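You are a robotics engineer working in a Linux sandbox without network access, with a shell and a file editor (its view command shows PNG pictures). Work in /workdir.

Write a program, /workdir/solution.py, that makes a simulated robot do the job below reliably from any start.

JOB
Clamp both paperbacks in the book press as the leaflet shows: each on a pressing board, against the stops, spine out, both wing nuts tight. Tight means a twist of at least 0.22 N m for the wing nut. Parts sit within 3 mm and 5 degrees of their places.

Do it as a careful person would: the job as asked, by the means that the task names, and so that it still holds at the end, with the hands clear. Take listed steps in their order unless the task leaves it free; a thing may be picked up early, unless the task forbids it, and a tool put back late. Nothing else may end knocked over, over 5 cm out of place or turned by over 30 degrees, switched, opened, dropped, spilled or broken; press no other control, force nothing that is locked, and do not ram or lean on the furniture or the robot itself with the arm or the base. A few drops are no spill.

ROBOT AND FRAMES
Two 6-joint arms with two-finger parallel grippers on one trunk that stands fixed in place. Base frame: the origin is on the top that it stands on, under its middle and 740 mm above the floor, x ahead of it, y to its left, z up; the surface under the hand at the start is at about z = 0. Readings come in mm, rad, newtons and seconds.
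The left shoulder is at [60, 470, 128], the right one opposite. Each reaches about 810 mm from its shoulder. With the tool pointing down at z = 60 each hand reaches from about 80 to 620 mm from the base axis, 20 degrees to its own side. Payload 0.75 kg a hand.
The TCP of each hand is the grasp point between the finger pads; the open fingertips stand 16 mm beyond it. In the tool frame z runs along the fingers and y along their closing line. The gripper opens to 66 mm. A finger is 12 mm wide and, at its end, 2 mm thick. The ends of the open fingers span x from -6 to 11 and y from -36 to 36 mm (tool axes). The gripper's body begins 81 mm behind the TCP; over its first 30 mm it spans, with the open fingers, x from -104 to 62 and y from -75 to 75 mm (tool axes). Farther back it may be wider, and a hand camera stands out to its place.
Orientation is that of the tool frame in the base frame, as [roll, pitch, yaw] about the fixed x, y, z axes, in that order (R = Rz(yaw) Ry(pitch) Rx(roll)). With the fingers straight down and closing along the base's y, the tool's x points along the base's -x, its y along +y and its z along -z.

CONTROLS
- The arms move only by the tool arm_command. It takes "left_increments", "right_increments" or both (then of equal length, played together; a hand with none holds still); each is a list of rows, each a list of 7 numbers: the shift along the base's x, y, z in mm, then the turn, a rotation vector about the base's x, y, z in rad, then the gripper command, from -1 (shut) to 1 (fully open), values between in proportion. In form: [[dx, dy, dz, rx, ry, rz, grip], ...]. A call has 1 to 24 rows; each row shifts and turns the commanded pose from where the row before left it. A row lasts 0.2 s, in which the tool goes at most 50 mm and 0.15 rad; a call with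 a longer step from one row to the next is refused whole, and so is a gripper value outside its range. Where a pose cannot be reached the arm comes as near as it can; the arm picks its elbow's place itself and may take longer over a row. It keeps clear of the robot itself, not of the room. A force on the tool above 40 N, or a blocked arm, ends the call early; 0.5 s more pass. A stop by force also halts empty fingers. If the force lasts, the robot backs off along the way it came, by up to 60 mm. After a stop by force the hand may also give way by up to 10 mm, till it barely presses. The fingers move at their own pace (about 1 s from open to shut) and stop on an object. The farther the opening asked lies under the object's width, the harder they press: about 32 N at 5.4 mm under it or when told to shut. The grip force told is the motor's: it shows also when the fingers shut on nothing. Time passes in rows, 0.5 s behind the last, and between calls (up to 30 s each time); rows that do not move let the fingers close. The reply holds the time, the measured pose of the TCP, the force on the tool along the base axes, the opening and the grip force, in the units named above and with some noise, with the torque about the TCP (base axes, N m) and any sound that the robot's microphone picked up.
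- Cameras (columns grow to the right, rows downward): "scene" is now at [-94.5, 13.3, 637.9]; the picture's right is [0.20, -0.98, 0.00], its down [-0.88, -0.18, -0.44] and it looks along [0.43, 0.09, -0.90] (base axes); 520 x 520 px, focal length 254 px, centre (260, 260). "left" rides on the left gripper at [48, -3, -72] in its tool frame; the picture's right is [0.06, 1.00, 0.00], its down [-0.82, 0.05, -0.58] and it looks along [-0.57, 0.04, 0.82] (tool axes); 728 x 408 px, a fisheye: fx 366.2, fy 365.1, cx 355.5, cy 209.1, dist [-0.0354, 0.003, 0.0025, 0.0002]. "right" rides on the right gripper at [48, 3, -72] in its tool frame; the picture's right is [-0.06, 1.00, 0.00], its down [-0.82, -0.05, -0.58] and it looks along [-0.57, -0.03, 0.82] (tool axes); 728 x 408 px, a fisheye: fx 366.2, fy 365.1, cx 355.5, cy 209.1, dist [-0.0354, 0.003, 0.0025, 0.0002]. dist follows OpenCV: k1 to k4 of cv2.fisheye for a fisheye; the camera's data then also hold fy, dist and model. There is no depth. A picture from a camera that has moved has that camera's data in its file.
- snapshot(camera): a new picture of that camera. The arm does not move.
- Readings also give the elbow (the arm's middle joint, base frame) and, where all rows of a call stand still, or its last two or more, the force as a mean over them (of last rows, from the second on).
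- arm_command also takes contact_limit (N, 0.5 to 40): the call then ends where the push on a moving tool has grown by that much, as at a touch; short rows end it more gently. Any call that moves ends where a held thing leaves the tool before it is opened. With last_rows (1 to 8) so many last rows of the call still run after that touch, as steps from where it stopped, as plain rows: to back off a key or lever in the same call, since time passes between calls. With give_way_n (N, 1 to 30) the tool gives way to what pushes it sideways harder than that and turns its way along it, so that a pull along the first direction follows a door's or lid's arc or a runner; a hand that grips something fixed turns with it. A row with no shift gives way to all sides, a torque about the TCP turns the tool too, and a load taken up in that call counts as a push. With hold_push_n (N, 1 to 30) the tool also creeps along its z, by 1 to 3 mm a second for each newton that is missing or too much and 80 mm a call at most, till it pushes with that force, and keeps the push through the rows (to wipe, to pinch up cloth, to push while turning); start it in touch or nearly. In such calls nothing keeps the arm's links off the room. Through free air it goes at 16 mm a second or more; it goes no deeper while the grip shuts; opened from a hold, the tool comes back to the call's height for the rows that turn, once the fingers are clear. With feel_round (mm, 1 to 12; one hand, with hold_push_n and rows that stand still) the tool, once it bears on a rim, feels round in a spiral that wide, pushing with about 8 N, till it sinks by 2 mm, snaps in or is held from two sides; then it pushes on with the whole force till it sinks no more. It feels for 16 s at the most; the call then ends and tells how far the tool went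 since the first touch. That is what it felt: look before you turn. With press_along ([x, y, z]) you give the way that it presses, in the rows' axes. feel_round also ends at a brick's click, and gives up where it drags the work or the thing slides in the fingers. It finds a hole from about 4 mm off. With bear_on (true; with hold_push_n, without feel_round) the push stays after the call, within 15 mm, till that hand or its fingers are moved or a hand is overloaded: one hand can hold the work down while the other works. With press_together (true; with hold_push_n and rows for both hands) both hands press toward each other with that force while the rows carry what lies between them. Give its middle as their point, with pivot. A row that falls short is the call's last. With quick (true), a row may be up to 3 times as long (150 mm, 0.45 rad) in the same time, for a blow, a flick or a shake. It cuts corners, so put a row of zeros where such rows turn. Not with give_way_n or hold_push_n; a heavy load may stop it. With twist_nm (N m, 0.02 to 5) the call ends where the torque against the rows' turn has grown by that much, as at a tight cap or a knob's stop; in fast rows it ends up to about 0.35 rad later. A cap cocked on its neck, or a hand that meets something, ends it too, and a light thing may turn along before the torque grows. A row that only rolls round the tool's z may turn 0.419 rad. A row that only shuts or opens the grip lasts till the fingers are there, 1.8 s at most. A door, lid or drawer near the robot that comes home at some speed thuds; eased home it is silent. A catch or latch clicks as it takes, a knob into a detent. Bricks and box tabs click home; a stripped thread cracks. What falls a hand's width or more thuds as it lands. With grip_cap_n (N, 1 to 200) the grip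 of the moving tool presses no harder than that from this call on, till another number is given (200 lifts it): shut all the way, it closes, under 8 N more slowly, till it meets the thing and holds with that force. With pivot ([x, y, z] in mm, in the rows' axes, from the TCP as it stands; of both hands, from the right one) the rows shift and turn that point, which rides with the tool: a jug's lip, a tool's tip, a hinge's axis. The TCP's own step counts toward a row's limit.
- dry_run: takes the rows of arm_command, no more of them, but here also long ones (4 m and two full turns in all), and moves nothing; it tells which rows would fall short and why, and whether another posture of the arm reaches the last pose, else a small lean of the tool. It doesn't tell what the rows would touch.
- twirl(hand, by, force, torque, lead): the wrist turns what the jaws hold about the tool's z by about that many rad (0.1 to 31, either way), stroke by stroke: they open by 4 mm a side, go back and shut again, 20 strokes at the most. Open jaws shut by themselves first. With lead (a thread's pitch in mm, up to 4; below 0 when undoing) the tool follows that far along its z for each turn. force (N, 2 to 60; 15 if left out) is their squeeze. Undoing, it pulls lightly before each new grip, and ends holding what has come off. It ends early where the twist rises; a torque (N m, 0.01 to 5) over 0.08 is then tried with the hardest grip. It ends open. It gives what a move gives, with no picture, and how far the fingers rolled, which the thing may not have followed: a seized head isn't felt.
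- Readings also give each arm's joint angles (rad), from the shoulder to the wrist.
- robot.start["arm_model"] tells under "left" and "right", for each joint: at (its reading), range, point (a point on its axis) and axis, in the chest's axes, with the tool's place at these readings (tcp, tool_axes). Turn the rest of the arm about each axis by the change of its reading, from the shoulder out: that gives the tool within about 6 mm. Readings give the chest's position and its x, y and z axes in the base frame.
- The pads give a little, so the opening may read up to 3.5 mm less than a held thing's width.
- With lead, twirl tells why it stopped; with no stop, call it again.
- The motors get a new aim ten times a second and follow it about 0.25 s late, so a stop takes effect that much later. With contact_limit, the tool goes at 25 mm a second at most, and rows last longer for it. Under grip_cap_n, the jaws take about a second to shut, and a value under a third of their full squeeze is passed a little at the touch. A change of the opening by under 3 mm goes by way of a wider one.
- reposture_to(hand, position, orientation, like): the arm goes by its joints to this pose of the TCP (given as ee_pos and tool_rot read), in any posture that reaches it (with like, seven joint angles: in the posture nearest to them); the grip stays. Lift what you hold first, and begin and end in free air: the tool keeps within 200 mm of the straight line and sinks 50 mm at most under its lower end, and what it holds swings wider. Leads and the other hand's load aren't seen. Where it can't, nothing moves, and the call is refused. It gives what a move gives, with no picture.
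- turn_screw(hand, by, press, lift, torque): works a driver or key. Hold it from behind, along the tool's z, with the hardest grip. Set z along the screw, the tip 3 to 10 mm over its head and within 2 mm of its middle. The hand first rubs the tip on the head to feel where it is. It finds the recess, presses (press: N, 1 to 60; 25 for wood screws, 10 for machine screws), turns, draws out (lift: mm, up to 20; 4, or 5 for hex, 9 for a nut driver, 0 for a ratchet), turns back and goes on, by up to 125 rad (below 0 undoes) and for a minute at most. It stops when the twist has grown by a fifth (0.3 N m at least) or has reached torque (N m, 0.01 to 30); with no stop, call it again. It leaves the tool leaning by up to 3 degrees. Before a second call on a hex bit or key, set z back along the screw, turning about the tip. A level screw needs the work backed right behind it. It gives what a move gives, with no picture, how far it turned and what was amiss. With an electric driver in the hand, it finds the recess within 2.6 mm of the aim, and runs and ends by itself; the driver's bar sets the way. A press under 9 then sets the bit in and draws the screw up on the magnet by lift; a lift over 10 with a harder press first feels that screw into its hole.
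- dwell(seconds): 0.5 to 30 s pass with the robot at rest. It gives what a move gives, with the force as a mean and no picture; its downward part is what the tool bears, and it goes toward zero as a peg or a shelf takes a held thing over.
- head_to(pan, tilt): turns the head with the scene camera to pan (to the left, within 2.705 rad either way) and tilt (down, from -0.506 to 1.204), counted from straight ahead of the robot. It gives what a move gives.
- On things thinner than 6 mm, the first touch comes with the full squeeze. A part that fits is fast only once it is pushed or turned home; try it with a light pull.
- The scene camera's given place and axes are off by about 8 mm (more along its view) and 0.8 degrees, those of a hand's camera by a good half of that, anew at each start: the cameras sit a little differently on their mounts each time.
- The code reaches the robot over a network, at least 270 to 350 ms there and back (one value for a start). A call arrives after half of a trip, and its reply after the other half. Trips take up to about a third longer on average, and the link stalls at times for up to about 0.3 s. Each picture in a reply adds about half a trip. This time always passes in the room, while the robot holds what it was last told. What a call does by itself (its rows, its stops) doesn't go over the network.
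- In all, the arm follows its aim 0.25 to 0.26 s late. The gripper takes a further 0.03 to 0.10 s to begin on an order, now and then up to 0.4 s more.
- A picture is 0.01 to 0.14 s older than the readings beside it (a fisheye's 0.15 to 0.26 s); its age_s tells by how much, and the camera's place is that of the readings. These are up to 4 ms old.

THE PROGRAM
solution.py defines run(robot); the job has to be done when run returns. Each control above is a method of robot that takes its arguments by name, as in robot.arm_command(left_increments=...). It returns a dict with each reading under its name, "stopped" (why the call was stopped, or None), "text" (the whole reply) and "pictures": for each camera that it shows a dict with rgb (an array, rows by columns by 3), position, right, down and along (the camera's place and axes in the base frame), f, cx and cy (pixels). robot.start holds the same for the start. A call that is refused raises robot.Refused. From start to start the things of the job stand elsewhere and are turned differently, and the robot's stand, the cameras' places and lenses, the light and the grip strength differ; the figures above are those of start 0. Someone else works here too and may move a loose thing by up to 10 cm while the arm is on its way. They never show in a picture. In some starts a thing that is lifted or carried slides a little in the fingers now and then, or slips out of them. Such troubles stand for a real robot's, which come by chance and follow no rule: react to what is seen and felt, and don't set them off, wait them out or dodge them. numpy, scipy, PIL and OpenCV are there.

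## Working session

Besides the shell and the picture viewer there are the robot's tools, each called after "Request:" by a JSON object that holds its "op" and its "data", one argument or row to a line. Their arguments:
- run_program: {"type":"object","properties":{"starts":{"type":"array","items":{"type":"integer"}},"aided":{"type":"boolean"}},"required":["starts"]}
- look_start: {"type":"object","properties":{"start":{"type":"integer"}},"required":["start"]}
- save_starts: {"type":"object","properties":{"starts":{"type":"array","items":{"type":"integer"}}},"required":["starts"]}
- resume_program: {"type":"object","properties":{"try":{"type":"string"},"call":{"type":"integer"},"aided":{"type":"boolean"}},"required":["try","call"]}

Start 0 reads:
time_s: 0.0
left_ee_pos: [341.9, 94.4, 238.9]
left_tool_rot: [3.131, -0.007, 3.14]
left_contact_force: [1.0, -0.3, -0.9]
left_torque: [0.02, 0.0, 0.0]
left_finger_gap: 66.0
left_grasp_force: 0.0
left_joint angles: [0.927, 0.429, 0.0, 0.932, 0.0, 1.794, 0.925]
left_elbow: [166.5, 328.8, 375.1]
right_ee_pos: [372.9, -284.8, 240.6]
right_tool_rot: [-3.136, -0.009, -3.14]
right_contact_force: [-0.2, -0.3, 1.7]
right_torque: [-0.02, 0.01, -0.04]
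right_finger_gap: 65.9
right_grasp_force: 0.1
right_joint angles: [0.534, 0.021, 0.0, 1.504, 0.0, 1.627, 0.532]
right_elbow: [118.0, -437.7, 425.1]
chest position: [0.1, 0.0, 128.0]
chest axes: [[1.0, 0.0, 0.0], [0.0, 1.0, 0.0], [0.0, 0.0, 1.0]]
head pan, tilt: [0.199, 1.112]
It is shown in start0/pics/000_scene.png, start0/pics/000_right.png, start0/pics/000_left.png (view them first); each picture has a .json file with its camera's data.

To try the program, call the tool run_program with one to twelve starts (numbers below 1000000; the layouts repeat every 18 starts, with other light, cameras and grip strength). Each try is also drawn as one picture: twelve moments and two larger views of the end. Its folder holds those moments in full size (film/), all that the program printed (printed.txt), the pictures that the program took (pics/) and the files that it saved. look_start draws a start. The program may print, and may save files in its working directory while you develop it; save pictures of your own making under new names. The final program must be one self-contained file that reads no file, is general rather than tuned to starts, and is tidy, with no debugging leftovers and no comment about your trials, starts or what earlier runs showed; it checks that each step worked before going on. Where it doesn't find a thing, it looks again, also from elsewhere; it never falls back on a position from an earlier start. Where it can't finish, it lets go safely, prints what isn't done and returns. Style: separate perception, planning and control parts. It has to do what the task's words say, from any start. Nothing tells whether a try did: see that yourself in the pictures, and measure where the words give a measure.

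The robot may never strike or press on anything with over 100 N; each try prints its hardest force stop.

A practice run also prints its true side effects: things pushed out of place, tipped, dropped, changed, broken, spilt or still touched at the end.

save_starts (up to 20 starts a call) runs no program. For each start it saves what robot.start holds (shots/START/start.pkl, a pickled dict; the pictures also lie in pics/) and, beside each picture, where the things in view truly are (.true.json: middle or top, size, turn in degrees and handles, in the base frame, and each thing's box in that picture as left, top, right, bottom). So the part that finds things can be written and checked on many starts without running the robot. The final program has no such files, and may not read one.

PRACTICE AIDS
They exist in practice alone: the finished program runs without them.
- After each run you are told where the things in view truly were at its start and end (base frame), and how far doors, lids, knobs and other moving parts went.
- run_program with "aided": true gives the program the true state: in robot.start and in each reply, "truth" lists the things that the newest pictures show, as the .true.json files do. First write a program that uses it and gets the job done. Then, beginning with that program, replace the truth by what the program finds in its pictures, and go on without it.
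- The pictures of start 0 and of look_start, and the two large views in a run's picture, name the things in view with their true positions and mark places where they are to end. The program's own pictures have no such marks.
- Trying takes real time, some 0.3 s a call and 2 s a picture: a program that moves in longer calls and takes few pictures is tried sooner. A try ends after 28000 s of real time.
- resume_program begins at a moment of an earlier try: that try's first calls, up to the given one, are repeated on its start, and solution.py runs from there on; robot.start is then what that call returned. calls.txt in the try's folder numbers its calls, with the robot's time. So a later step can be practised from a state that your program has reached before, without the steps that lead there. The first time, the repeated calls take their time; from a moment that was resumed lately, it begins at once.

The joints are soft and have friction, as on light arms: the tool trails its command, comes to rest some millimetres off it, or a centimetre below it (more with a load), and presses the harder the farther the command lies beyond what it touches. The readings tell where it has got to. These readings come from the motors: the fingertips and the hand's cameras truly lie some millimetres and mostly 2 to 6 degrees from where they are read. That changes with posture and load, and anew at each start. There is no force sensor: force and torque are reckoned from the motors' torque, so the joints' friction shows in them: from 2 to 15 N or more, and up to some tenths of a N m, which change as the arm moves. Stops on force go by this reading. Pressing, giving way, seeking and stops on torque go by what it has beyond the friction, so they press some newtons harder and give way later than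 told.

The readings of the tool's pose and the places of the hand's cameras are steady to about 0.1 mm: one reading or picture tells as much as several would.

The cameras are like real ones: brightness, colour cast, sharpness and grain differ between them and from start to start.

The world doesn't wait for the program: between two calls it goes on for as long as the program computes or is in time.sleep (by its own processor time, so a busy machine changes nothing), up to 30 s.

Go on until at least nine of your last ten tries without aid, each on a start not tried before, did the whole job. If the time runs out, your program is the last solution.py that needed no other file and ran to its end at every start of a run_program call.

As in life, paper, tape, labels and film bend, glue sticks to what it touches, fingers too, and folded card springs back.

```bash
cd /workdir; ls -laR . | head -50; cat start0/pics/*.json; nproc; free -g; python3 -c "import cv2, scipy, numpy; print(cv2.__version__, scipy.__version__, numpy.__version__)"; python3 --version; pip list 2>/dev/null
```

```text
.:
total 16
drwxr-xr-x  4 agent agent 4096 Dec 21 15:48 .
drwxr-xr-x 22 root  root  4096 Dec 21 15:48 ..
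drwxr-xr-x  2 agent agent 4096 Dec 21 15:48 pics
drwxr-xr-x  3 agent agent 4096 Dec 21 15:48 start0

./pics:
total 8
drwxr-xr-x 2 agent agent 4096 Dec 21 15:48 .
drwxr-xr-x 4 agent agent 4096 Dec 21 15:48 ..

./start0:
total 12
drwxr-xr-x 3 agent agent 4096 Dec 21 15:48 .
drwxr-xr-x 4 agent agent 4096 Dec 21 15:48 ..
drwxr-xr-x 2 agent agent 4096 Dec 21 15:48 pics

./start0/pics:
total 1104
drwxr-xr-x 2 agent agent   4096 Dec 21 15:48 .
drwxr-xr-x 3 agent agent   4096 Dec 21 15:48 ..
-rw-r--r-- 1 agent agent    269 Jan  1  1970 000_left.json
-rw-r--r-- 1 agent agent 366165 Jan  1  1970 000_left.png
-rw-r--r-- 1 agent agent    273 Jan  1  1970 000_right.json
-rw-r--r-- 1 agent agent 364581 Jan  1  1970 000_right.png
-rw-r--r-- 1 agent agent    192 Jan  1  1970 000_scene.json
-rw-r--r-- 1 agent agent 370757 Jan  1  1970 000_scene.png
{"position": [295.6, 91.4, 310.3], "right": [-0.0589, 0.9982, 0.0119], "down": [0.8204, 0.0417, 0.5702], "along": [0.5688, 0.0434, -0.8214], "f": 366.2, "cx": 355.5, "cy": 209.1, "fy": 365.1, "dist": [-0.0354, 0.003, 0.0025, 0.0002], "model": "fisheye", "age_s": 0.192}{"position": [325.3, -281.5, 313.3], "right": [0.0579, 0.9983, -0.0056], "down": [0.8214, -0.0445, 0.5685], "along": [0.5673, -0.0375, -0.8226], "f": 366.2, "cx": 355.5, "cy": 209.1, "fy": 365.1, "dist": [-0.0354, 0.003, 0.0025, 0.0002], "model": "fisheye", "age_s": 0.166}{"position": [-94.5, 13.3, 637.9], "right": [0.1985, -0.9801, 0.0], "down": [-0.879, -0.178, -0.4423], "along": [0.4335, 0.0878, -0.8969], "f": 254.2, "cx": 260.0, "cy": 260.0, "age_s": 0.044}2
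               total        used        free      shared  buff/cache   available
Mem:               3           0           3           0           0           3
Swap:              0           0           0
4.12.0 1.16.1 2.3.5
Python 3.13.15
```

View /workdir/start0/pics/000_scene.png

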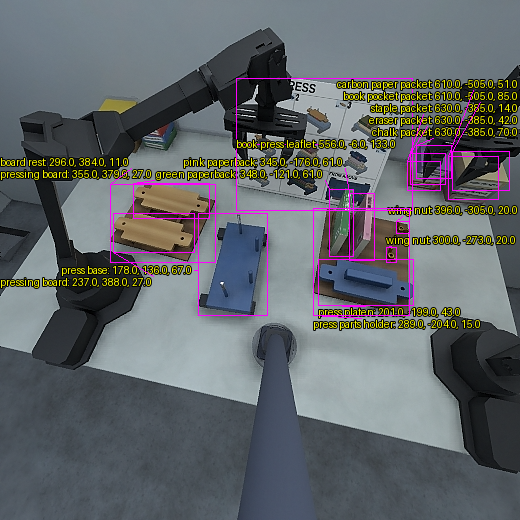

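View /workdir/start0/pics/000_right.png

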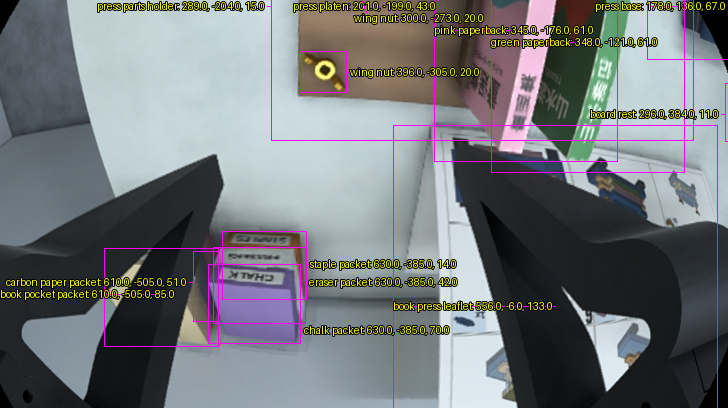

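View /workdir/start0/pics/000_left.png

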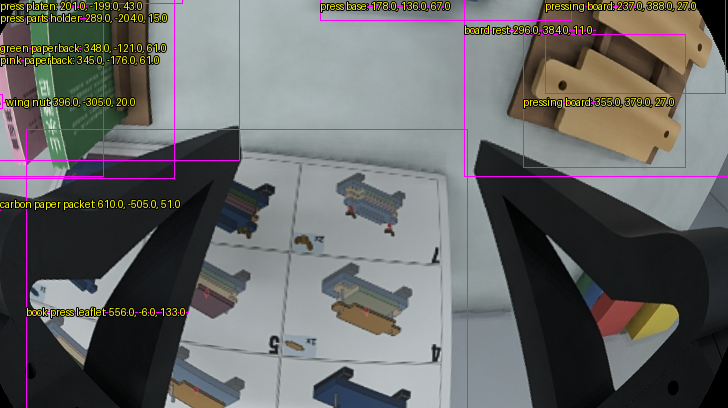

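Request:
{"op": "save_starts", "data": {
  "starts": [0,1,2,3,4,5,6,7,8,9,10,11,12,13,14,15,16,17]
}}

```text
shots/0: start.pkl, pics/000_scene.true.json, pics/000_right.true.json, pics/000_left.true.json
shots/1: start.pkl, pics/000_scene.true.json, pics/000_right.true.json, pics/000_left.true.json
shots/2: start.pkl, pics/000_scene.true.json, pics/000_right.true.json, pics/000_left.true.json
shots/3: start.pkl, pics/000_scene.true.json, pics/000_right.true.json, pics/000_left.true.json
shots/4: start.pkl, pics/000_scene.true.json, pics/000_right.true.json, pics/000_left.true.json
shots/5: start.pkl, pics/000_scene.true.json, pics/000_right.true.json, pics/000_left.true.json
shots/6: start.pkl, pics/000_scene.true.json, pics/000_right.true.json, pics/000_left.true.json
shots/7: start.pkl, pics/000_scene.true.json, pics/000_right.true.json, pics/000_left.true.json
shots/8: start.pkl, pics/000_scene.true.json, pics/000_right.true.json, pics/000_left.true.json
shots/9: start.pkl, pics/000_scene.true.json, pics/000_right.true.json, pics/000_left.true.json
shots/10: start.pkl, pics/000_scene.true.json, pics/000_right.true.json, pics/000_left.true.json
shots/11: start.pkl, pics/000_scene.true.json, pics/000_right.true.json, pics/000_left.true.json
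shots/12: start.pkl, pics/000_scene.true.json, pics/000_right.true.json, pics/000_left.true.json
shots/13: start.pkl, pics/000_scene.true.json, pics/000_right.true.json, pics/000_left.true.json
shots/14: start.pkl, pics/000_scene.true.json, pics/000_right.true.json, pics/000_left.true.json
shots/15: start.pkl, pics/000_scene.true.json, pics/000_right.true.json, pics/000_left.true.json
shots/16: start.pkl, pics/000_scene.true.json, pics/000_right.true.json, pics/000_left.true.json
shots/17: start.pkl, pics/000_scene.true.json, pics/000_right.true.json, pics/000_left.true.json
```

Request:
{"op": "look_start", "data": {
  "start": 1
}}

```text
time_s: 0.0
left_ee_pos: [347.0, 73.2, 238.1]
left_tool_rot: [3.13, -0.009, 3.14]
left_contact_force: [0.4, 0.1, -0.9]
left_torque: [-0.06, -0.04, -0.03]
left_finger_gap: 65.9
left_grasp_force: 0.0
left_joint angles: [0.944, 0.536, 0.0, 0.757, 0.0, 1.864, 0.942]
left_elbow: [180.2, 302.3, 354.6]
right_ee_pos: [352.7, -225.1, 241.3]
right_tool_rot: [-3.136, -0.007, -3.14]
right_contact_force: [0.0, 0.3, -0.9]
right_torque: [-0.01, -0.04, 0.01]
right_finger_gap: 65.9
right_grasp_force: 0.1
right_joint angles: [0.696, 0.082, 0.0, 1.426, 0.0, 1.642, 0.695]
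right_elbow: [125.7, -416.3, 421.5]
chest position: [0.0, 0.1, 128.0]
chest axes: [[1.0, 0.0, 0.0], [0.0, 1.0, 0.0], [0.0, 0.0, 1.0]]
head pan, tilt: [0.274, 0.949]
pictures: runs/002_start1/pics/000_scene.png, runs/002_start1/pics/000_right.png, runs/002_start1/pics/000_left.png
```

```bash
cd /workdir; cat shots/0/pics/000_scene.true.json; echo; python3 -c "
import pickle
s=pickle.load(open('shots/0/start.pkl','rb'))
for k,v in s.items():
    if k=='pictures':
        for c,p in v.items(): print(c,{a:(b if a!='rgb' else b.shape) for a,b in p.items()})
    else: print(k,':',v)
"; ls -R runs shots/0
```

```text
{"time_s": 0.0, "things": [{"name": "press base", "centre": [178.0, 136.0, 67.0], "size": [240.0, 140.0, 134.0], "yaw": -178.0, "tilt": 0, "foot_top_z": [0.0, 134.0], "box": [198, 213, 267, 315]}, {"name": "pressing board", "centre": [237.0, 388.0, 27.0], "size": [232.0, 88.0, 9.0], "yaw": -94.0, "tilt": 0, "foot_top_z": [22.0, 31.0], "box": [113, 213, 194, 252]}, {"name": "green paperback", "centre": [348.0, -121.0, 61.0], "size": [20.0, 105.0, 148.0], "yaw": -93.0, "tilt": 90, "foot_top_z": [8.0, 113.0], "box": [329, 189, 353, 256]}, {"name": "pressing board", "centre": [355.0, 379.0, 27.0], "size": [232.0, 88.0, 9.0], "yaw": -94.0, "tilt": 0, "foot_top_z": [22.0, 31.0], "box": [133, 183, 209, 218]}, {"name": "pink paperback", "centre": [345.0, -176.0, 61.0], "size": [17.0, 105.0, 148.0], "yaw": -93.0, "tilt": 90, "foot_top_z": [8.0, 113.0], "box": [349, 193, 374, 260]}, {"name": "press platen", "centre": [201.0, -199.0, 43.0], "size": [232.0, 88.0, 42.0], "yaw": -93.0, "tilt": 0, "foot_top_z": [22.0, 64.0], "box": [318, 259, 413, 305]}, {"name": "wing nut", "centre": [300.0, -273.0, 20.0], "size": [43.0, 17.0, 24.0], "yaw": 11.0, "tilt": 0, "foot_top_z": [8.0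, 32.0], "box": [386, 247, 396, 262]}, {"name": "wing nut", "centre": [396.0, -305.0, 20.0], "size": [43.0, 17.0, 24.0], "yaw": -133.0, "tilt": 0, "foot_top_z": [8.0, 32.0], "box": [396, 221, 409, 233]}, {"name": "press parts holder", "centre": [289.0, -204.0, 15.0], "size": [240.0, 280.0, 30.0], "yaw": -93.0, "tilt": 0, "foot_top_z": [0.0, 30.0], "box": [313, 208, 409, 315]}, {"name": "book press leaflet", "centre": [556.0, -6.0, 133.0], "size": [420.0, 193.0, 265.0], "yaw": -93.0, "tilt": 0, "foot_top_z": [0.0, 265.0], "box": [236, 78, 412, 210]}, {"name": "chalk packet", "centre": [630.0, -385.0, 70.0], "size": [85.0, 95.0, 28.0], "yaw": -93.0, "tilt": 0, "foot_top_z": [56.0, 84.0], "box": [416, 145, 451, 178]}, {"name": "eraser packet", "centre": [630.0, -385.0, 42.0], "size": [85.0, 95.0, 28.0], "yaw": -88.0, "tilt": 0, "foot_top_z": [28.0, 56.0], "box": [410, 153, 445, 184]}, {"name": "staple packet", "centre": [630.0, -385.0, 14.0], "size": [85.0, 95.0, 28.0], "yaw": -91.0, "tilt": 0, "foot_top_z": [0.0, 28.0], "box": [407, 161, 440, 190]}, {"name": "book pocket packet", "centre": [610.0, -505.0, 85.0], "size": [110.0, 130.0, 34.0], "yaw": -88.0, "tilt": 0, "foot_top_z": [68.0, 102.0], "box": [452, 151, 509, 190]}, {"name": "board rest", "centre": [296.0, 384.0, 11.0], "size": [240.0, 220.0, 22.0], "yaw": -94.0, "tilt": 0, "foot_top_z": [0.0, 22.0], "box": [110, 184, 215, 262]}, {"name": "carbon paper packet", "centre": [610.0, -505.0, 51.0], "size": [110.0, 130.0, 34.0], "yaw": -91.0, "tilt": 0, "foot_top_z": [34.0, 68.0], "box": [448, 156, 498, 199]}]}
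stopped : None
text : time_s: 0.0
left_ee_pos: [341.9, 94.4, 238.9]
left_tool_rot: [3.131, -0.007, 3.14]
left_contact_force: [1.0, -0.3, -0.9]
left_torque: [0.02, 0.0, 0.0]
left_finger_gap: 66.0
left_grasp_force: 0.0
left_joint angles: [0.927, 0.429, 0.0, 0.932, 0.0, 1.794, 0.925]
left_elbow: [166.5, 328.8, 375.1]
right_ee_pos: [372.9, -284.8, 240.6]
right_tool_rot: [-3.136, -0.009, -3.14]
right_contact_force: [-0.2, -0.3, 1.7]
right_torque: [-0.02, 0.01, -0.04]
right_finger_gap: 65.9
right_grasp_force: 0.1
right_joint angles: [0.534, 0.021, 0.0, 1.504, 0.0, 1.627, 0.532]
right_elbow: [118.0, -437.7, 425.1]
chest position: [0.1, 0.0, 128.0]
chest axes: [[1.0, 0.0, 0.0], [0.0, 1.0, 0.0], [0.0, 0.0, 1.0]]
head pan, tilt: [0.199, 1.112]
time_s : 0.0
left_ee_pos : [341.9, 94.4, 238.9]
left_tool_rot : [3.131, -0.007, 3.14]
left_contact_force : [1.0, -0.3, -0.9]
left_torque : [0.02, 0.0, 0.0]
left_finger_gap : 66.0
left_grasp_force : 0.0
left_joint angles : [0.927, 0.429, 0.0, 0.932, 0.0, 1.794, 0.925]
left_elbow : [166.5, 328.8, 375.1]
right_ee_pos : [372.9, -284.8, 240.6]
right_tool_rot : [-3.136, -0.009, -3.14]
right_contact_force : [-0.2, -0.3, 1.7]
right_torque : [-0.02, 0.01, -0.04]
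right_finger_gap : 65.9
right_grasp_force : 0.1
right_joint angles : [0.534, 0.021, 0.0, 1.504, 0.0, 1.627, 0.532]
right_elbow : [118.0, -437.7, 425.1]
chest position : [0.1, 0.0, 128.0]
chest axes : [[1.0, 0.0, 0.0], [0.0, 1.0, 0.0], [0.0, 0.0, 1.0]]
head pan, tilt : [0.199, 1.112]
scene {'position': array([-94.5,  13.3, 637.9]), 'right': array([ 0.1985, -0.9801,  0.    ]), 'down': array([-0.879 , -0.178 , -0.4423]), 'along': array([ 0.4335,  0.0878, -0.8969]), 'f': 254.2, 'cx': 260.0, 'cy': 260.0, 'age_s': 0.044, 'rgb': (520, 520, 3)}
right {'position': array([ 325.3, -281.5,  313.3]), 'right': array([ 0.0579,  0.9983, -0.0056]), 'down': array([ 0.8214, -0.0445,  0.5685]), 'along': array([ 0.5673, -0.0375, -0.8226]), 'f': 366.2, 'cx': 355.5, 'cy': 209.1, 'fy': 365.1, 'dist': array([-0.0354,  0.003 ,  0.0025,  0.0002]), 'model': 'fisheye', 'age_s': 0.166, 'rgb': (408, 728, 3)}
left {'position': array([295.6,  91.4, 310.3]), 'right': array([-0.0589,  0.9982,  0.0119]), 'down': array([0.8204, 0.0417, 0.5702]), 'along': array([ 0.5688,  0.0434, -0.8214]), 'f': 366.2, 'cx': 355.5, 'cy': 209.1, 'fy': 365.1, 'dist': array([-0.0354,  0.003 ,  0.0025,  0.0002]), 'model': 'fisheye', 'age_s': 0.192, 'rgb': (408, 728, 3)}
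arm_model : {'left': {'at': [0.92747, 0.42883, 0.0, 0.93148, -0.00035, 1.79455, 0.92537], 'range': [[-3.05433, 3.05433], [-1.81514, 1.22173], [0.0, 0.0], [0.03491, 3.10669], [-3.05433, 3.05433], [-1.8326, 2.19911], [-3.05433, 3.05433]], 'point': [[60.0, 470.0, -48.0], [60.0, 470.0, 0.0], [60.0, 470.0, 0.0], [167.3, 326.9, 248.1], [284.6, 170.4, 289.9], [343.3, 92.1, 310.8], [342.5, 93.3, 206.0]], 'axis': [[0.0, 0.0, -1.0], [0.8001, 0.5999, 0.0], [0.0, 0.0, 0.0], [0.8001, 0.5999, 0.0], [-0.5866, 0.7825, -0.2089], [0.8, 0.5999, 0.0004], [0.0077, -0.0109, 0.9999]], 'slides': [False, False, False, False, False, False, False], 'tcp': [341.9, 94.3, 111.0], 'tool_axes': [[-1.0, 0.0011, 0.0069], [0.0012, 0.9999, 0.0109], [-0.0069, 0.0109, -0.9999]]}, 'right': {'at': [0.53425, 0.02147, 0.0, 1.50395, 0.0, 1.62734, 0.53163], 'range': [[-3.05433, 3.05433], [-1.81514, 1.22173], [0.0, 0.0], [0.03491, 3.10669], [-3.05433, 3.05433], [-1.8326, 2.19911], [-3.05433, 3.05433]], 'point': [[60.0, -470.0, -48.0], [60.0, -470.0, 0.0], [60.0, -470.0, 0.0], [116.8, -436.4, 298.7], [288.7, -334.7, 307.8], [374.7, -283.8, 312.3], [373.7, -284.4, 207.6]], 'axis': [[0.0, 0.0, 1.0], [-0.5092, 0.8606, 0.0], [0.0, 0.0, 0.0], [-0.5092, 0.8606, 0.0], [0.8597, 0.5087, 0.0454], [-0.5092, 0.8606, -0.0001], [-0.0095, -0.0057, -0.9999]], 'slides': [False, False, False, False, False, False, False], 'tcp': [372.9, -284.9, 112.6], 'tool_axes': [[-1.0, -0.0018, 0.0087], [-0.0018, 1.0, -0.0057], [-0.0087, -0.0057, -0.9999]]}}
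runs:
002_start1

runs/002_start1:
pics

runs/002_start1/pics:
000_left.json
000_left.png
000_right.json
000_right.png
000_scene.json
000_scene.png

shots/0:
pics
start.pkl

shots/0/pics:
000_left.json
000_left.png
000_left.true.json
000_right.json
000_right.png
000_right.true.json
000_scene.json
000_scene.png
000_scene.true.json
```

View /workdir/runs/002_start1/pics/000_scene.png

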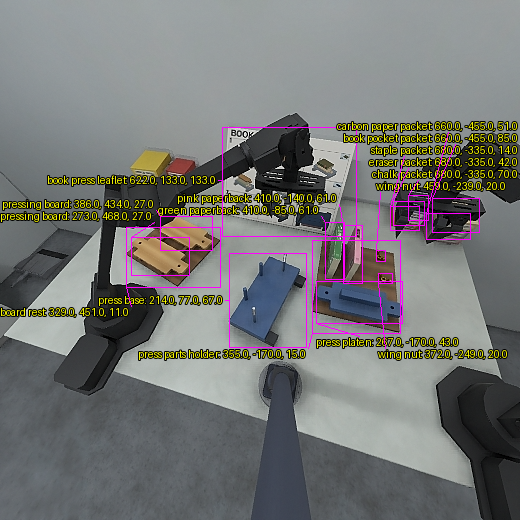

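```bash
cd /workdir; cat > tab.py <<'E'
import json,glob,pickle
for s in range(18):
    T={}
    for c in ['scene','left','right']:
        for t in json.load(open(f'shots/{s}/pics/000_{c}.true.json'))['things']:
            T[(t['name'],tuple(t['centre']))]=t
    st=pickle.load(open(f'shots/{s}/start.pkl','rb'))
    print('== start',s, 'head',st['head pan, tilt'], 'cam',st['pictures']['scene']['position'],st['pictures']['scene']['f'],'L',st['left_ee_pos'],'R',st['right_ee_pos'],'chest',st['chest position'], st['arm_model']['left']['point'][0])
    for k in sorted(T):
        t=T[k]
        if 'packet' in k[0]: continue
        print('   ',t['name'],t['centre'],t['size'],t['yaw'],t['tilt'],t['foot_top_z'], {a:b for a,b in t.items() if a not in ('name','centre','size','yaw','tilt','foot_top_z','box')})
E
python3 tab.py
python3 -c "
from PIL import Image
for k in range(3):
    im=Image.new('RGB',(520*3,520*2))
    for i in range(6):
        im.paste(Image.open(f'shots/{k*6+i}/pics/000_scene.png'),(520*(i%3),520*(i//3)))
    im.save(f'pics/all{k}.png')
"
```

```text
== start 0 head [0.199, 1.112] cam [-94.5  13.3 637.9] 254.2 L [341.9, 94.4, 238.9] R [372.9, -284.8, 240.6] chest [0.1, 0.0, 128.0] [60.0, 470.0, -48.0]
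    board rest [296.0, 384.0, 11.0] [240.0, 220.0, 22.0] -94.0 0 [0.0, 22.0] {}
    book press leaflet [556.0, -6.0, 133.0] [420.0, 193.0, 265.0] -93.0 0 [0.0, 265.0] {}
    green paperback [348.0, -121.0, 61.0] [20.0, 105.0, 148.0] -93.0 90 [8.0, 113.0] {}
    pink paperback [345.0, -176.0, 61.0] [17.0, 105.0, 148.0] -93.0 90 [8.0, 113.0] {}
    press base [178.0, 136.0, 67.0] [240.0, 140.0, 134.0] -178.0 0 [0.0, 134.0] {}
    press parts holder [289.0, -204.0, 15.0] [240.0, 280.0, 30.0] -93.0 0 [0.0, 30.0] {}
    press platen [201.0, -199.0, 43.0] [232.0, 88.0, 42.0] -93.0 0 [22.0, 64.0] {}
    pressing board [237.0, 388.0, 27.0] [232.0, 88.0, 9.0] -94.0 0 [22.0, 31.0] {}
    pressing board [355.0, 379.0, 27.0] [232.0, 88.0, 9.0] -94.0 0 [22.0, 31.0] {}
    wing nut [300.0, -273.0, 20.0] [43.0, 17.0, 24.0] 11.0 0 [8.0, 32.0] {}
    wing nut [396.0, -305.0, 20.0] [43.0, 17.0, 24.0] -133.0 0 [8.0, 32.0] {}
== start 1 head [0.274, 0.949] cam [-84.1  21.3 649.9] 234.1 L [347.0, 73.2, 238.1] R [352.7, -225.1, 241.3] chest [0.0, 0.1, 128.0] [60.0, 470.0, -48.0]
    board rest [329.0, 451.0, 11.0] [240.0, 220.0, 22.0] -107.0 0 [0.0, 22.0] {}
    book press leaflet [622.0, 133.0, 133.0] [420.0, 193.0, 265.0] -91.0 0 [0.0, 265.0] {}
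    green paperback [410.0, -85.0, 61.0] [20.0, 105.0, 148.0] -90.0 90 [8.0, 113.0] {}
    pink paperback [410.0, -140.0, 61.0] [17.0, 105.0, 148.0] -90.0 90 [8.0, 113.0] {}
    press base [214.0, 77.0, 67.0] [240.0, 140.0, 134.0] -13.0 0 [0.0, 134.0] {}
    press parts holder [355.0, -170.0, 15.0] [240.0, 280.0, 30.0] -90.0 0 [0.0, 30.0] {}
    press platen [267.0, -170.0, 43.0] [232.0, 88.0, 42.0] -90.0 0 [22.0, 64.0] {}
    pressing board [273.0, 468.0, 27.0] [232.0, 88.0, 9.0] -107.0 0 [22.0, 31.0] {}
    pressing board [386.0, 434.0, 27.0] [232.0, 88.0, 9.0] -107.0 0 [22.0, 31.0] {}
    wing nut [372.0, -249.0, 20.0] [43.0, 17.0, 24.0] 60.0 0 [8.0, 32.0] {}
    wing nut [459.0, -239.0, 20.0] [43.0, 17.0, 24.0] -152.0 0 [8.0, 32.0] {}
== start 2 head [0.192, 1.049] cam [-89.7  13.7 642.3] 230.6 L [276.2, 88.9, 280.6] R [310.4, -171.3, 272.4] chest [0.2, 0.1, 128.2] [60.0, 470.0, -48.0]
    book press leaflet [619.0, 101.0, 133.0] [420.0, 193.0, 265.0] -91.0 0 [0.0, 265.0] {}
    green paperback [408.0, -69.0, 61.0] [20.0, 105.0, 148.0] -90.0 90 [8.0, 113.0] {}
    pink paperback [409.0, -124.0, 61.0] [17.0, 105.0, 148.0] -90.0 90 [8.0, 113.0] {}
    press base [314.0, 143.0, 67.0] [240.0, 140.0, 134.0] 16.0 0 [0.0, 134.0] {}
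    press parts holder [354.0, -154.0, 15.0] [240.0, 280.0, 30.0] -89.0 0 [0.0, 30.0] {}
    press platen [176.0, -183.0, 26.0] [232.0, 88.0, 42.0] 97.0 5 [0.0, 52.0] {}
    pressing board [314.0, 445.0, 27.0] [232.0, 88.0, 9.0] -90.0 0 [22.0, 31.0] {}
    pressing board [432.0, 445.0, 27.0] [232.0, 88.0, 9.0] -90.0 0 [22.0, 31.0] {}
    wing nut [393.0, -184.0, 20.0] [43.0, 17.0, 24.0] 78.0 0 [8.0, 32.0] {}
    wing nut [488.0, -191.0, 20.0] [43.0, 17.0, 24.0] -136.0 0 [8.0, 32.0] {}
== start 3 head [0.197, 0.96] cam [-83.5  15.4 649. ] 214.7 L [342.6, 92.8, 238.6] R [344.0, -238.5, 240.5] chest [-0.1, -0.0, 128.0] [60.0, 470.0, -48.0]
    board rest [354.0, 389.0, 11.0] [240.0, 220.0, 22.0] -102.0 0 [0.0, 22.0] {}
    book press leaflet [612.0, 102.0, 133.0] [420.0, 193.0, 265.0] -91.0 0 [0.0, 265.0] {}
    green paperback [400.0, -92.0, 61.0] [20.0, 105.0, 148.0] -93.0 90 [8.0, 113.0] {}
    pink paperback [397.0, -147.0, 61.0] [17.0, 105.0, 148.0] -93.0 90 [8.0, 113.0] {}
    press base [295.0, 63.0, 67.0] [240.0, 140.0, 134.0] -177.0 0 [0.0, 134.0] {}
    press parts holder [341.0, -174.0, 15.0] [240.0, 280.0, 30.0] -93.0 0 [0.0, 30.0] {}
    press platen [253.0, -170.0, 43.0] [232.0, 88.0, 42.0] -93.0 0 [22.0, 64.0] {}
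    pressing board [296.0, 401.0, 27.0] [232.0, 88.0, 9.0] -102.0 0 [22.0, 31.0] {}
    pressing board [411.0, 377.0, 27.0] [232.0, 88.0, 9.0] -102.0 0 [22.0, 31.0] {}
    wing nut [339.0, -272.0, 20.0] [43.0, 17.0, 24.0] 91.0 0 [8.0, 32.0] {}
    wing nut [571.0, -229.0, 12.0] [43.0, 17.0, 24.0] -12.0 0 [0.0, 24.0] {}
== start 4 head [0.255, 0.925] cam [-82.1  20.2 651.8] 258.1 L [333.2, 121.2, 239.1] R [305.1, -180.1, 240.1] chest [0.0, -0.1, 128.1] [60.0, 470.0, -48.0]
    board rest [344.0, 454.0, 11.0] [240.0, 220.0, 22.0] -108.0 0 [0.0, 22.0] {}
    book press leaflet [615.0, 143.0, 133.0] [420.0, 193.0, 265.0] -90.0 0 [0.0, 265.0] {}
    green paperback [409.0, -79.0, 61.0] [20.0, 105.0, 148.0] -91.0 90 [8.0, 113.0] {}
    pink paperback [408.0, -134.0, 61.0] [17.0, 105.0, 148.0] -91.0 90 [8.0, 113.0] {}
    press base [237.0, 135.0, 67.0] [240.0, 140.0, 134.0] 177.0 0 [0.0, 134.0] {}
    press parts holder [353.0, -163.0, 15.0] [240.0, 280.0, 30.0] -91.0 0 [0.0, 30.0] {}
    press platen [265.0, -162.0, 43.0] [232.0, 88.0, 42.0] -91.0 0 [22.0, 64.0] {}
    pressing board [288.0, 472.0, 27.0] [232.0, 88.0, 9.0] -108.0 0 [22.0, 31.0] {}
    pressing board [400.0, 435.0, 27.0] [232.0, 88.0, 9.0] -108.0 0 [22.0, 31.0] {}
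    wing nut [340.0, -220.0, 20.0] [43.0, 17.0, 24.0] 61.0 0 [8.0, 32.0] {}
    wing nut [619.0, -202.0, 12.0] [43.0, 17.0, 24.0] 177.0 0 [0.0, 24.0] {}
== start 5 head [0.204, 0.84] cam [-76.1  17.3 658.9] 227.4 L [286.7, 47.4, 274.7] R [365.9, -371.4, 311.3] chest [-0.0, -0.0, 127.9] [60.0, 470.0, -48.0]
    book press leaflet [614.0, 57.0, 133.0] [420.0, 193.0, 265.0] -90.0 0 [0.0, 265.0] {}
    green paperback [410.0, -135.0, 61.0] [20.0, 105.0, 148.0] -90.0 90 [8.0, 113.0] {}
    pink paperback [410.0, -190.0, 61.0] [17.0, 105.0, 148.0] -90.0 90 [8.0, 113.0] {}
    press base [365.0, 19.0, 67.0] [240.0, 140.0, 134.0] -169.0 0 [0.0, 134.0] {}
    press parts holder [355.0, -220.0, 15.0] [240.0, 280.0, 30.0] -90.0 0 [0.0, 30.0] {}
    press platen [267.0, -220.0, 43.0] [232.0, 88.0, 42.0] -90.0 0 [22.0, 64.0] {}
    pressing board [268.0, 424.0, 27.0] [232.0, 88.0, 9.0] -116.0 0 [22.0, 31.0] {}
    pressing board [373.0, 372.0, 27.0] [232.0, 88.0, 9.0] -116.0 0 [22.0, 31.0] {}
    wing nut [370.0, -323.0, 20.0] [43.0, 17.0, 24.0] 33.0 0 [8.0, 32.0] {}
    wing nut [547.0, -304.0, 12.0] [43.0, 17.0, 24.0] -75.0 0 [0.0, 24.0] {}
== start 6 head [0.031, 1.145] cam [-95.7   2.1 635.9] 206.0 L [395.4, 470.8, 204.5] R [260.3, -327.5, 358.4] chest [-0.0, 0.1, 127.9] [60.0, 470.0, -48.0]
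    board rest [311.0, 335.0, 11.0] [240.0, 220.0, 22.0] -91.0 0 [0.0, 22.0] {}
    green paperback [409.0, -184.0, 61.0] [20.0, 105.0, 148.0] -90.0 90 [8.0, 113.0] {}
    pink paperback [408.0, -239.0, 61.0] [17.0, 105.0, 148.0] -90.0 90 [8.0, 113.0] {}
    press base [236.0, 24.0, 67.0] [240.0, 140.0, 134.0] -110.0 0 [0.0, 134.0] {}
    press parts holder [353.0, -269.0, 15.0] [240.0, 280.0, 30.0] -90.0 0 [0.0, 30.0] {}
    press platen [265.0, -269.0, 43.0] [232.0, 88.0, 42.0] -90.0 0 [22.0, 64.0] {}
    pressing board [252.0, 336.0, 27.0] [232.0, 88.0, 9.0] -91.0 0 [22.0, 31.0] {}
    pressing board [370.0, 334.0, 27.0] [232.0, 88.0, 9.0] -91.0 0 [22.0, 31.0] {}
    wing nut [368.0, -329.0, 20.0] [43.0, 17.0, 24.0] -90.0 0 [8.0, 32.0] {}
    wing nut [431.0, -313.0, 20.0] [43.0, 17.0, 24.0] 0.0 0 [8.0, 32.0] {}
== start 7 head [0.314, 0.97] cam [-86.4  23.9 648.2] 219.4 L [341.2, 97.2, 238.5] R [294.8, -197.7, 300.1] chest [-0.2, -0.1, 127.9] [60.0, 470.0, -48.0]
    board rest [324.0, 452.0, 11.0] [240.0, 220.0, 22.0] -127.0 0 [0.0, 22.0] {}
    book press leaflet [600.0, 180.0, 133.0] [420.0, 193.0, 265.0] -89.0 0 [0.0, 265.0] {}
    green paperback [410.0, -85.0, 61.0] [20.0, 105.0, 148.0] -90.0 90 [8.0, 113.0] {}
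    pink paperback [410.0, -140.0, 61.0] [17.0, 105.0, 148.0] -90.0 90 [8.0, 113.0] {}
    press base [238.0, 77.0, 67.0] [240.0, 140.0, 134.0] -21.0 0 [0.0, 134.0] {}
    press parts holder [355.0, -170.0, 15.0] [240.0, 280.0, 30.0] -90.0 0 [0.0, 30.0] {}
    press platen [267.0, -170.0, 43.0] [232.0, 88.0, 42.0] -90.0 0 [22.0, 64.0] {}
    pressing board [277.0, 488.0, 27.0] [232.0, 88.0, 9.0] -127.0 0 [22.0, 31.0] {}
    pressing board [371.0, 416.0, 27.0] [232.0, 88.0, 9.0] -127.0 0 [22.0, 31.0] {}
    wing nut [373.0, -268.0, 20.0] [43.0, 17.0, 24.0] 86.0 0 [8.0, 32.0] {}
    wing nut [418.0, -261.0, 20.0] [43.0, 17.0, 24.0] -51.0 0 [8.0, 32.0] {}
== start 8 head [0.244, 1.019] cam [-88.2  17.9 644.5] 224.2 L [338.3, 105.5, 238.4] R [311.9, -168.7, 292.3] chest [-0.0, -0.1, 127.9] [60.0, 470.0, -48.0]
    board rest [318.0, 441.0, 11.0] [240.0, 220.0, 22.0] -101.0 0 [0.0, 22.0] {}
    book press leaflet [627.0, 114.0, 133.0] [420.0, 193.0, 265.0] -91.0 0 [0.0, 265.0] {}
    green paperback [410.0, -85.0, 61.0] [20.0, 105.0, 148.0] -90.0 90 [8.0, 113.0] {}
    pink paperback [410.0, -140.0, 61.0] [17.0, 105.0, 148.0] -90.0 90 [8.0, 113.0] {}
    press base [352.0, 106.0, 67.0] [240.0, 140.0, 134.0] 137.0 0 [0.0, 134.0] {}
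    press parts holder [355.0, -170.0, 15.0] [240.0, 280.0, 30.0] -90.0 0 [0.0, 30.0] {}
    press platen [267.0, -170.0, 43.0] [232.0, 88.0, 42.0] -90.0 0 [22.0, 64.0] {}
    pressing board [260.0, 453.0, 27.0] [232.0, 88.0, 9.0] -101.0 0 [22.0, 31.0] {}
    pressing board [375.0, 430.0, 27.0] [232.0, 88.0, 9.0] -101.0 0 [22.0, 31.0] {}
    wing nut [356.0, -257.0, 20.0] [43.0, 17.0, 24.0] 19.0 0 [8.0, 32.0] {}
    wing nut [474.0, -252.0, 20.0] [43.0, 17.0, 24.0] -36.0 0 [8.0, 32.0] {}
== start 9 head [0.073, 0.93] cam [-80.2   5.8 651.3] 261.5 L [300.1, 470.3, 326.0] R [315.9, -275.1, 337.0] chest [-0.1, -0.1, 128.1] [60.0, 470.0, -48.0]
    board rest [279.0, 330.0, 11.0] [240.0, 220.0, 22.0] -85.0 0 [0.0, 22.0] {}
    green paperback [410.0, -185.0, 61.0] [20.0, 105.0, 148.0] -90.0 90 [8.0, 113.0] {}
    pink paperback [410.0, -240.0, 61.0] [17.0, 105.0, 148.0] -90.0 90 [8.0, 113.0] {}
    press base [327.0, 36.0, 67.0] [240.0, 140.0, 134.0] -121.0 0 [0.0, 134.0] {}
    press parts holder [356.0, -270.0, 15.0] [240.0, 280.0, 30.0] -90.0 0 [0.0, 30.0] {}
    press platen [173.0, -245.0, 26.0] [232.0, 88.0, 42.0] -101.0 5 [-1.0, 52.0] {}
    pressing board [220.0, 325.0, 27.0] [232.0, 88.0, 9.0] -85.0 0 [22.0, 31.0] {}
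    pressing board [338.0, 336.0, 27.0] [232.0, 88.0, 9.0] -85.0 0 [22.0, 31.0] {}
    wing nut [387.0, -373.0, 20.0] [43.0, 17.0, 24.0] 136.0 0 [8.0, 32.0] {}
    wing nut [495.0, -334.0, 20.0] [43.0, 17.0, 24.0] -56.0 0 [8.0, 32.0] {}
== start 10 head [0.148, 0.93] cam [-80.7  11.8 651.5] 194.3 L [350.0, 53.7, 238.4] R [333.6, -252.7, 264.9] chest [-0.1, 0.1, 128.1] [60.0, 470.0, -48.0]
    board rest [298.0, 320.0, 11.0] [240.0, 220.0, 22.0] -98.0 0 [0.0, 22.0] {}
    book press leaflet [580.0, 232.0, 133.0] [420.0, 193.0, 265.0] -83.0 0 [0.0, 265.0] {}
    green paperback [410.0, -85.0, 61.0] [20.0, 105.0, 148.0] -90.0 90 [8.0, 113.0] {}
    pink paperback [410.0, -140.0, 61.0] [17.0, 105.0, 148.0] -90.0 90 [8.0, 113.0] {}
    press base [249.0, 82.0, 67.0] [240.0, 140.0, 134.0] 0.0 0 [0.0, 134.0] {}
    press parts holder [355.0, -170.0, 15.0] [240.0, 280.0, 30.0] -90.0 0 [0.0, 30.0] {}
    press platen [267.0, -170.0, 43.0] [232.0, 88.0, 42.0] -90.0 0 [22.0, 64.0] {}
    pressing board [240.0, 328.0, 27.0] [232.0, 88.0, 9.0] -98.0 0 [22.0, 31.0] {}
    pressing board [356.0, 312.0, 27.0] [232.0, 88.0, 9.0] -98.0 0 [22.0, 31.0] {}
    wing nut [344.0, -260.0, 20.0] [43.0, 17.0, 24.0] -113.0 0 [8.0, 32.0] {}
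    wing nut [484.0, -271.0, 20.0] [43.0, 17.0, 24.0] 144.0 0 [8.0, 32.0] {}
== start 11 head [0.129, 0.976] cam [-83.7   9.9 647.7] 219.0 L [335.0, 115.8, 239.6] R [309.6, -171.7, 240.1] chest [-0.1, -0.0, 128.1] [60.0, 470.0, -48.0]
    board rest [344.0, 414.0, 11.0] [240.0, 220.0, 22.0] -68.0 0 [0.0, 22.0] {}
    book press leaflet [616.0, 159.0, 133.0] [420.0, 193.0, 265.0] -92.0 0 [0.0, 265.0] {}
    green paperback [406.0, -69.0, 61.0] [20.0, 105.0, 148.0] -90.0 90 [8.0, 113.0] {}
    pink paperback [406.0, -124.0, 61.0] [17.0, 105.0, 148.0] -90.0 90 [8.0, 113.0] {}
    press base [319.0, 94.0, 67.0] [240.0, 140.0, 134.0] 175.0 0 [0.0, 134.0] {}
    press parts holder [351.0, -154.0, 15.0] [240.0, 280.0, 30.0] -90.0 0 [0.0, 30.0] {}
    press platen [407.0, -304.0, 26.0] [232.0, 88.0, 42.0] -180.0 6 [0.0, 52.0] {}
    pressing board [290.0, 391.0, 27.0] [232.0, 88.0, 9.0] -68.0 0 [22.0, 31.0] {}
    pressing board [399.0, 436.0, 27.0] [232.0, 88.0, 9.0] -68.0 0 [22.0, 31.0] {}
    wing nut [342.0, -204.0, 20.0] [43.0, 17.0, 24.0] 10.0 0 [8.0, 32.0] {}
    wing nut [521.0, -218.0, 7.0] [43.0, 17.0, 24.0] -104.0 117 [-6.0, 20.0] {}
== start 12 head [0.201, 1.03] cam [-88.3  14.5 643.7] 267.8 L [280.6, 74.4, 287.4] R [294.2, -197.8, 284.1] chest [0.0, 0.0, 128.0] [60.0, 470.0, -48.0]
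    board rest [290.0, 403.0, 11.0] [240.0, 220.0, 22.0] -94.0 0 [0.0, 22.0] {}
    book press leaflet [608.0, 183.0, 133.0] [420.0, 193.0, 265.0] -89.0 0 [0.0, 265.0] {}
    green paperback [401.0, -68.0, 61.0] [20.0, 105.0, 148.0] -90.0 90 [8.0, 113.0] {}
    pink paperback [402.0, -123.0, 61.0] [17.0, 105.0, 148.0] -90.0 90 [8.0, 113.0] {}
    press base [326.0, 95.0, 67.0] [240.0, 140.0, 134.0] -175.0 0 [0.0, 134.0] {}
    press parts holder [347.0, -153.0, 15.0] [240.0, 280.0, 30.0] -90.0 0 [0.0, 30.0] {}
    press platen [137.0, -147.0, 21.0] [232.0, 88.0, 42.0] -77.0 0 [0.0, 42.0] {}
    pressing board [232.0, 408.0, 27.0] [232.0, 88.0, 9.0] -94.0 0 [22.0, 31.0] {}
    pressing board [349.0, 399.0, 27.0] [232.0, 88.0, 9.0] -94.0 0 [22.0, 31.0] {}
    wing nut [379.0, -242.0, 20.0] [43.0, 17.0, 24.0] -114.0 0 [8.0, 32.0] {}
    wing nut [479.0, -245.0, 20.0] [43.0, 17.0, 24.0] -146.0 0 [8.0, 32.0] {}
== start 13 head [0.248, 0.901] cam [-80.6  20.1 653.8] 214.0 L [338.9, 103.7, 266.1] R [354.2, -222.4, 239.9] chest [-0.0, -0.1, 127.8] [60.0, 470.0, -48.0]
    board rest [359.0, 445.0, 11.0] [240.0, 220.0, 22.0] -103.0 0 [0.0, 22.0] {}
    book press leaflet [629.0, 164.0, 133.0] [420.0, 193.0, 265.0] -89.0 0 [0.0, 265.0] {}
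    green paperback [410.0, -85.0, 61.0] [20.0, 105.0, 148.0] -90.0 90 [8.0, 113.0] {}
    pink paperback [410.0, -140.0, 61.0] [17.0, 105.0, 148.0] -90.0 90 [8.0, 113.0] {}
    press base [262.0, 148.0, 67.0] [240.0, 140.0, 134.0] 37.0 0 [0.0, 134.0] {}
    press parts holder [355.0, -170.0, 15.0] [240.0, 280.0, 30.0] -90.0 0 [0.0, 30.0] {}
    press platen [267.0, -170.0, 43.0] [232.0, 88.0, 42.0] -90.0 0 [22.0, 64.0] {}
    pressing board [302.0, 459.0, 27.0] [232.0, 88.0, 9.0] -103.0 0 [22.0, 31.0] {}
    pressing board [417.0, 432.0, 27.0] [232.0, 88.0, 9.0] -103.0 0 [22.0, 31.0] {}
    wing nut [369.0, -201.0, 20.0] [43.0, 17.0, 24.0] -105.0 0 [8.0, 32.0] {}
    wing nut [519.0, -219.0, 7.0] [43.0, 17.0, 24.0] 66.0 117 [-6.0, 20.0] {}
== start 14 head [0.209, 1.131] cam [-96.   13.6 636.7] 203.9 L [343.2, 89.2, 238.3] R [319.3, -154.4, 240.1] chest [-0.1, 0.1, 127.9] [60.0, 470.0, -48.0]
    board rest [279.0, 398.0, 11.0] [240.0, 220.0, 22.0] -89.0 0 [0.0, 22.0] {}
    book press leaflet [534.0, 194.0, 133.0] [420.0, 193.0, 265.0] -85.0 0 [0.0, 265.0] {}
    green paperback [354.0, -82.0, 61.0] [20.0, 105.0, 148.0] -92.0 90 [8.0, 113.0] {}
    pink paperback [352.0, -137.0, 61.0] [17.0, 105.0, 148.0] -92.0 90 [8.0, 113.0] {}
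    press base [194.0, 126.0, 67.0] [240.0, 140.0, 134.0] -172.0 0 [0.0, 134.0] {}
    press parts holder [296.0, -164.0, 15.0] [240.0, 280.0, 30.0] -92.0 0 [0.0, 30.0] {}
    press platen [208.0, -161.0, 43.0] [232.0, 88.0, 42.0] -92.0 0 [22.0, 64.0] {}
    pressing board [220.0, 398.0, 27.0] [232.0, 88.0, 9.0] -89.0 0 [22.0, 31.0] {}
    pressing board [338.0, 399.0, 27.0] [232.0, 88.0, 9.0] -89.0 0 [22.0, 31.0] {}
    wing nut [309.0, -225.0, 20.0] [43.0, 17.0, 24.0] -92.0 0 [8.0, 32.0] {}
    wing nut [418.0, -200.0, 20.0] [43.0, 17.0, 24.0] -93.0 0 [8.0, 32.0] {}
== start 15 head [0.237, 0.997] cam [-86.6  17.8 646.2] 248.0 L [342.7, 89.4, 239.4] R [292.4, -200.3, 307.6] chest [-0.1, -0.0, 128.0] [60.0, 470.0, -48.0]
    board rest [334.0, 447.0, 11.0] [240.0, 220.0, 22.0] -76.0 0 [0.0, 22.0] {}
    book press leaflet [612.0, 133.0, 133.0] [420.0, 193.0, 265.0] -90.0 0 [0.0, 265.0] {}
    green paperback [410.0, -85.0, 61.0] [20.0, 105.0, 148.0] -90.0 90 [8.0, 113.0] {}
    pink paperback [410.0, -140.0, 61.0] [17.0, 105.0, 148.0] -90.0 90 [8.0, 113.0] {}
    press base [229.0, 105.0, 67.0] [240.0, 140.0, 134.0] 28.0 0 [0.0, 134.0] {}
    press parts holder [355.0, -170.0, 15.0] [240.0, 280.0, 30.0] -90.0 0 [0.0, 30.0] {}
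    press platen [267.0, -170.0, 43.0] [232.0, 88.0, 42.0] -90.0 0 [22.0, 64.0] {}
    pressing board [277.0, 433.0, 27.0] [232.0, 88.0, 9.0] -76.0 0 [22.0, 31.0] {}
    pressing board [392.0, 461.0, 27.0] [232.0, 88.0, 9.0] -76.0 0 [22.0, 31.0] {}
    wing nut [355.0, -204.0, 20.0] [43.0, 17.0, 24.0] 68.0 0 [8.0, 32.0] {}
    wing nut [477.0, -198.0, 20.0] [43.0, 17.0, 24.0] 35.0 0 [8.0, 32.0] {}
== start 16 head [0.279, 1.058] cam [-91.6  19.7 641.8] 241.5 L [342.7, 90.8, 238.6] R [324.2, -142.9, 239.6] chest [0.1, -0.0, 128.1] [60.0, 470.0, -48.0]
    board rest [341.0, 454.0, 11.0] [240.0, 220.0, 22.0] -102.0 0 [0.0, 22.0] {}
    book press leaflet [615.0, 79.0, 133.0] [420.0, 193.0, 265.0] -89.0 0 [0.0, 265.0] {}
    green paperback [410.0, -85.0, 61.0] [20.0, 105.0, 148.0] -90.0 90 [8.0, 113.0] {}
    pink paperback [410.0, -140.0, 61.0] [17.0, 105.0, 148.0] -90.0 90 [8.0, 113.0] {}
    press base [345.0, 138.0, 67.0] [240.0, 140.0, 134.0] -101.0 0 [0.0, 134.0] {}
    press parts holder [355.0, -170.0, 15.0] [240.0, 280.0, 30.0] -90.0 0 [0.0, 30.0] {}
    press platen [267.0, -170.0, 43.0] [232.0, 88.0, 42.0] -90.0 0 [22.0, 64.0] {}
    pressing board [283.0, 466.0, 27.0] [232.0, 88.0, 9.0] -102.0 0 [22.0, 31.0] {}
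    pressing board [398.0, 442.0, 27.0] [232.0, 88.0, 9.0] -102.0 0 [22.0, 31.0] {}
    wing nut [353.0, -207.0, 20.0] [43.0, 17.0, 24.0] 144.0 0 [8.0, 32.0] {}
    wing nut [474.0, -241.0, 20.0] [43.0, 17.0, 24.0] -54.0 0 [8.0, 32.0] {}
== start 17 head [0.106, 1.045] cam [-88.4   7.7 642.6] 204.5 L [289.1, 24.8, 238.7] R [356.5, -305.5, 241.5] chest [-0.0, 0.1, 127.9] [60.0, 470.0, -48.0]
    board rest [326.0, 298.0, 11.0] [240.0, 220.0, 22.0] -57.0 0 [0.0, 22.0] {}
    book press leaflet [621.0, 43.0, 133.0] [420.0, 193.0, 265.0] -88.0 0 [0.0, 265.0] {}
    green paperback [410.0, -135.0, 61.0] [20.0, 105.0, 148.0] -90.0 90 [8.0, 113.0] {}
    pink paperback [410.0, -190.0, 61.0] [17.0, 105.0, 148.0] -90.0 90 [8.0, 113.0] {}
    press base [361.0, 16.0, 67.0] [240.0, 140.0, 134.0] -10.0 0 [0.0, 134.0] {}
    press parts holder [355.0, -220.0, 15.0] [240.0, 280.0, 30.0] -90.0 0 [0.0, 30.0] {}
    press platen [267.0, -220.0, 43.0] [232.0, 88.0, 42.0] -90.0 0 [22.0, 64.0] {}
    pressing board [277.0, 266.0, 27.0] [232.0, 88.0, 9.0] -57.0 0 [22.0, 31.0] {}
    pressing board [376.0, 330.0, 27.0] [232.0, 88.0, 9.0] -57.0 0 [22.0, 31.0] {}
    wing nut [370.0, -280.0, 20.0] [43.0, 17.0, 24.0] -90.0 0 [8.0, 32.0] {}
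    wing nut [484.0, -269.0, 20.0] [43.0, 17.0, 24.0] -136.0 0 [8.0, 32.0] {}
```

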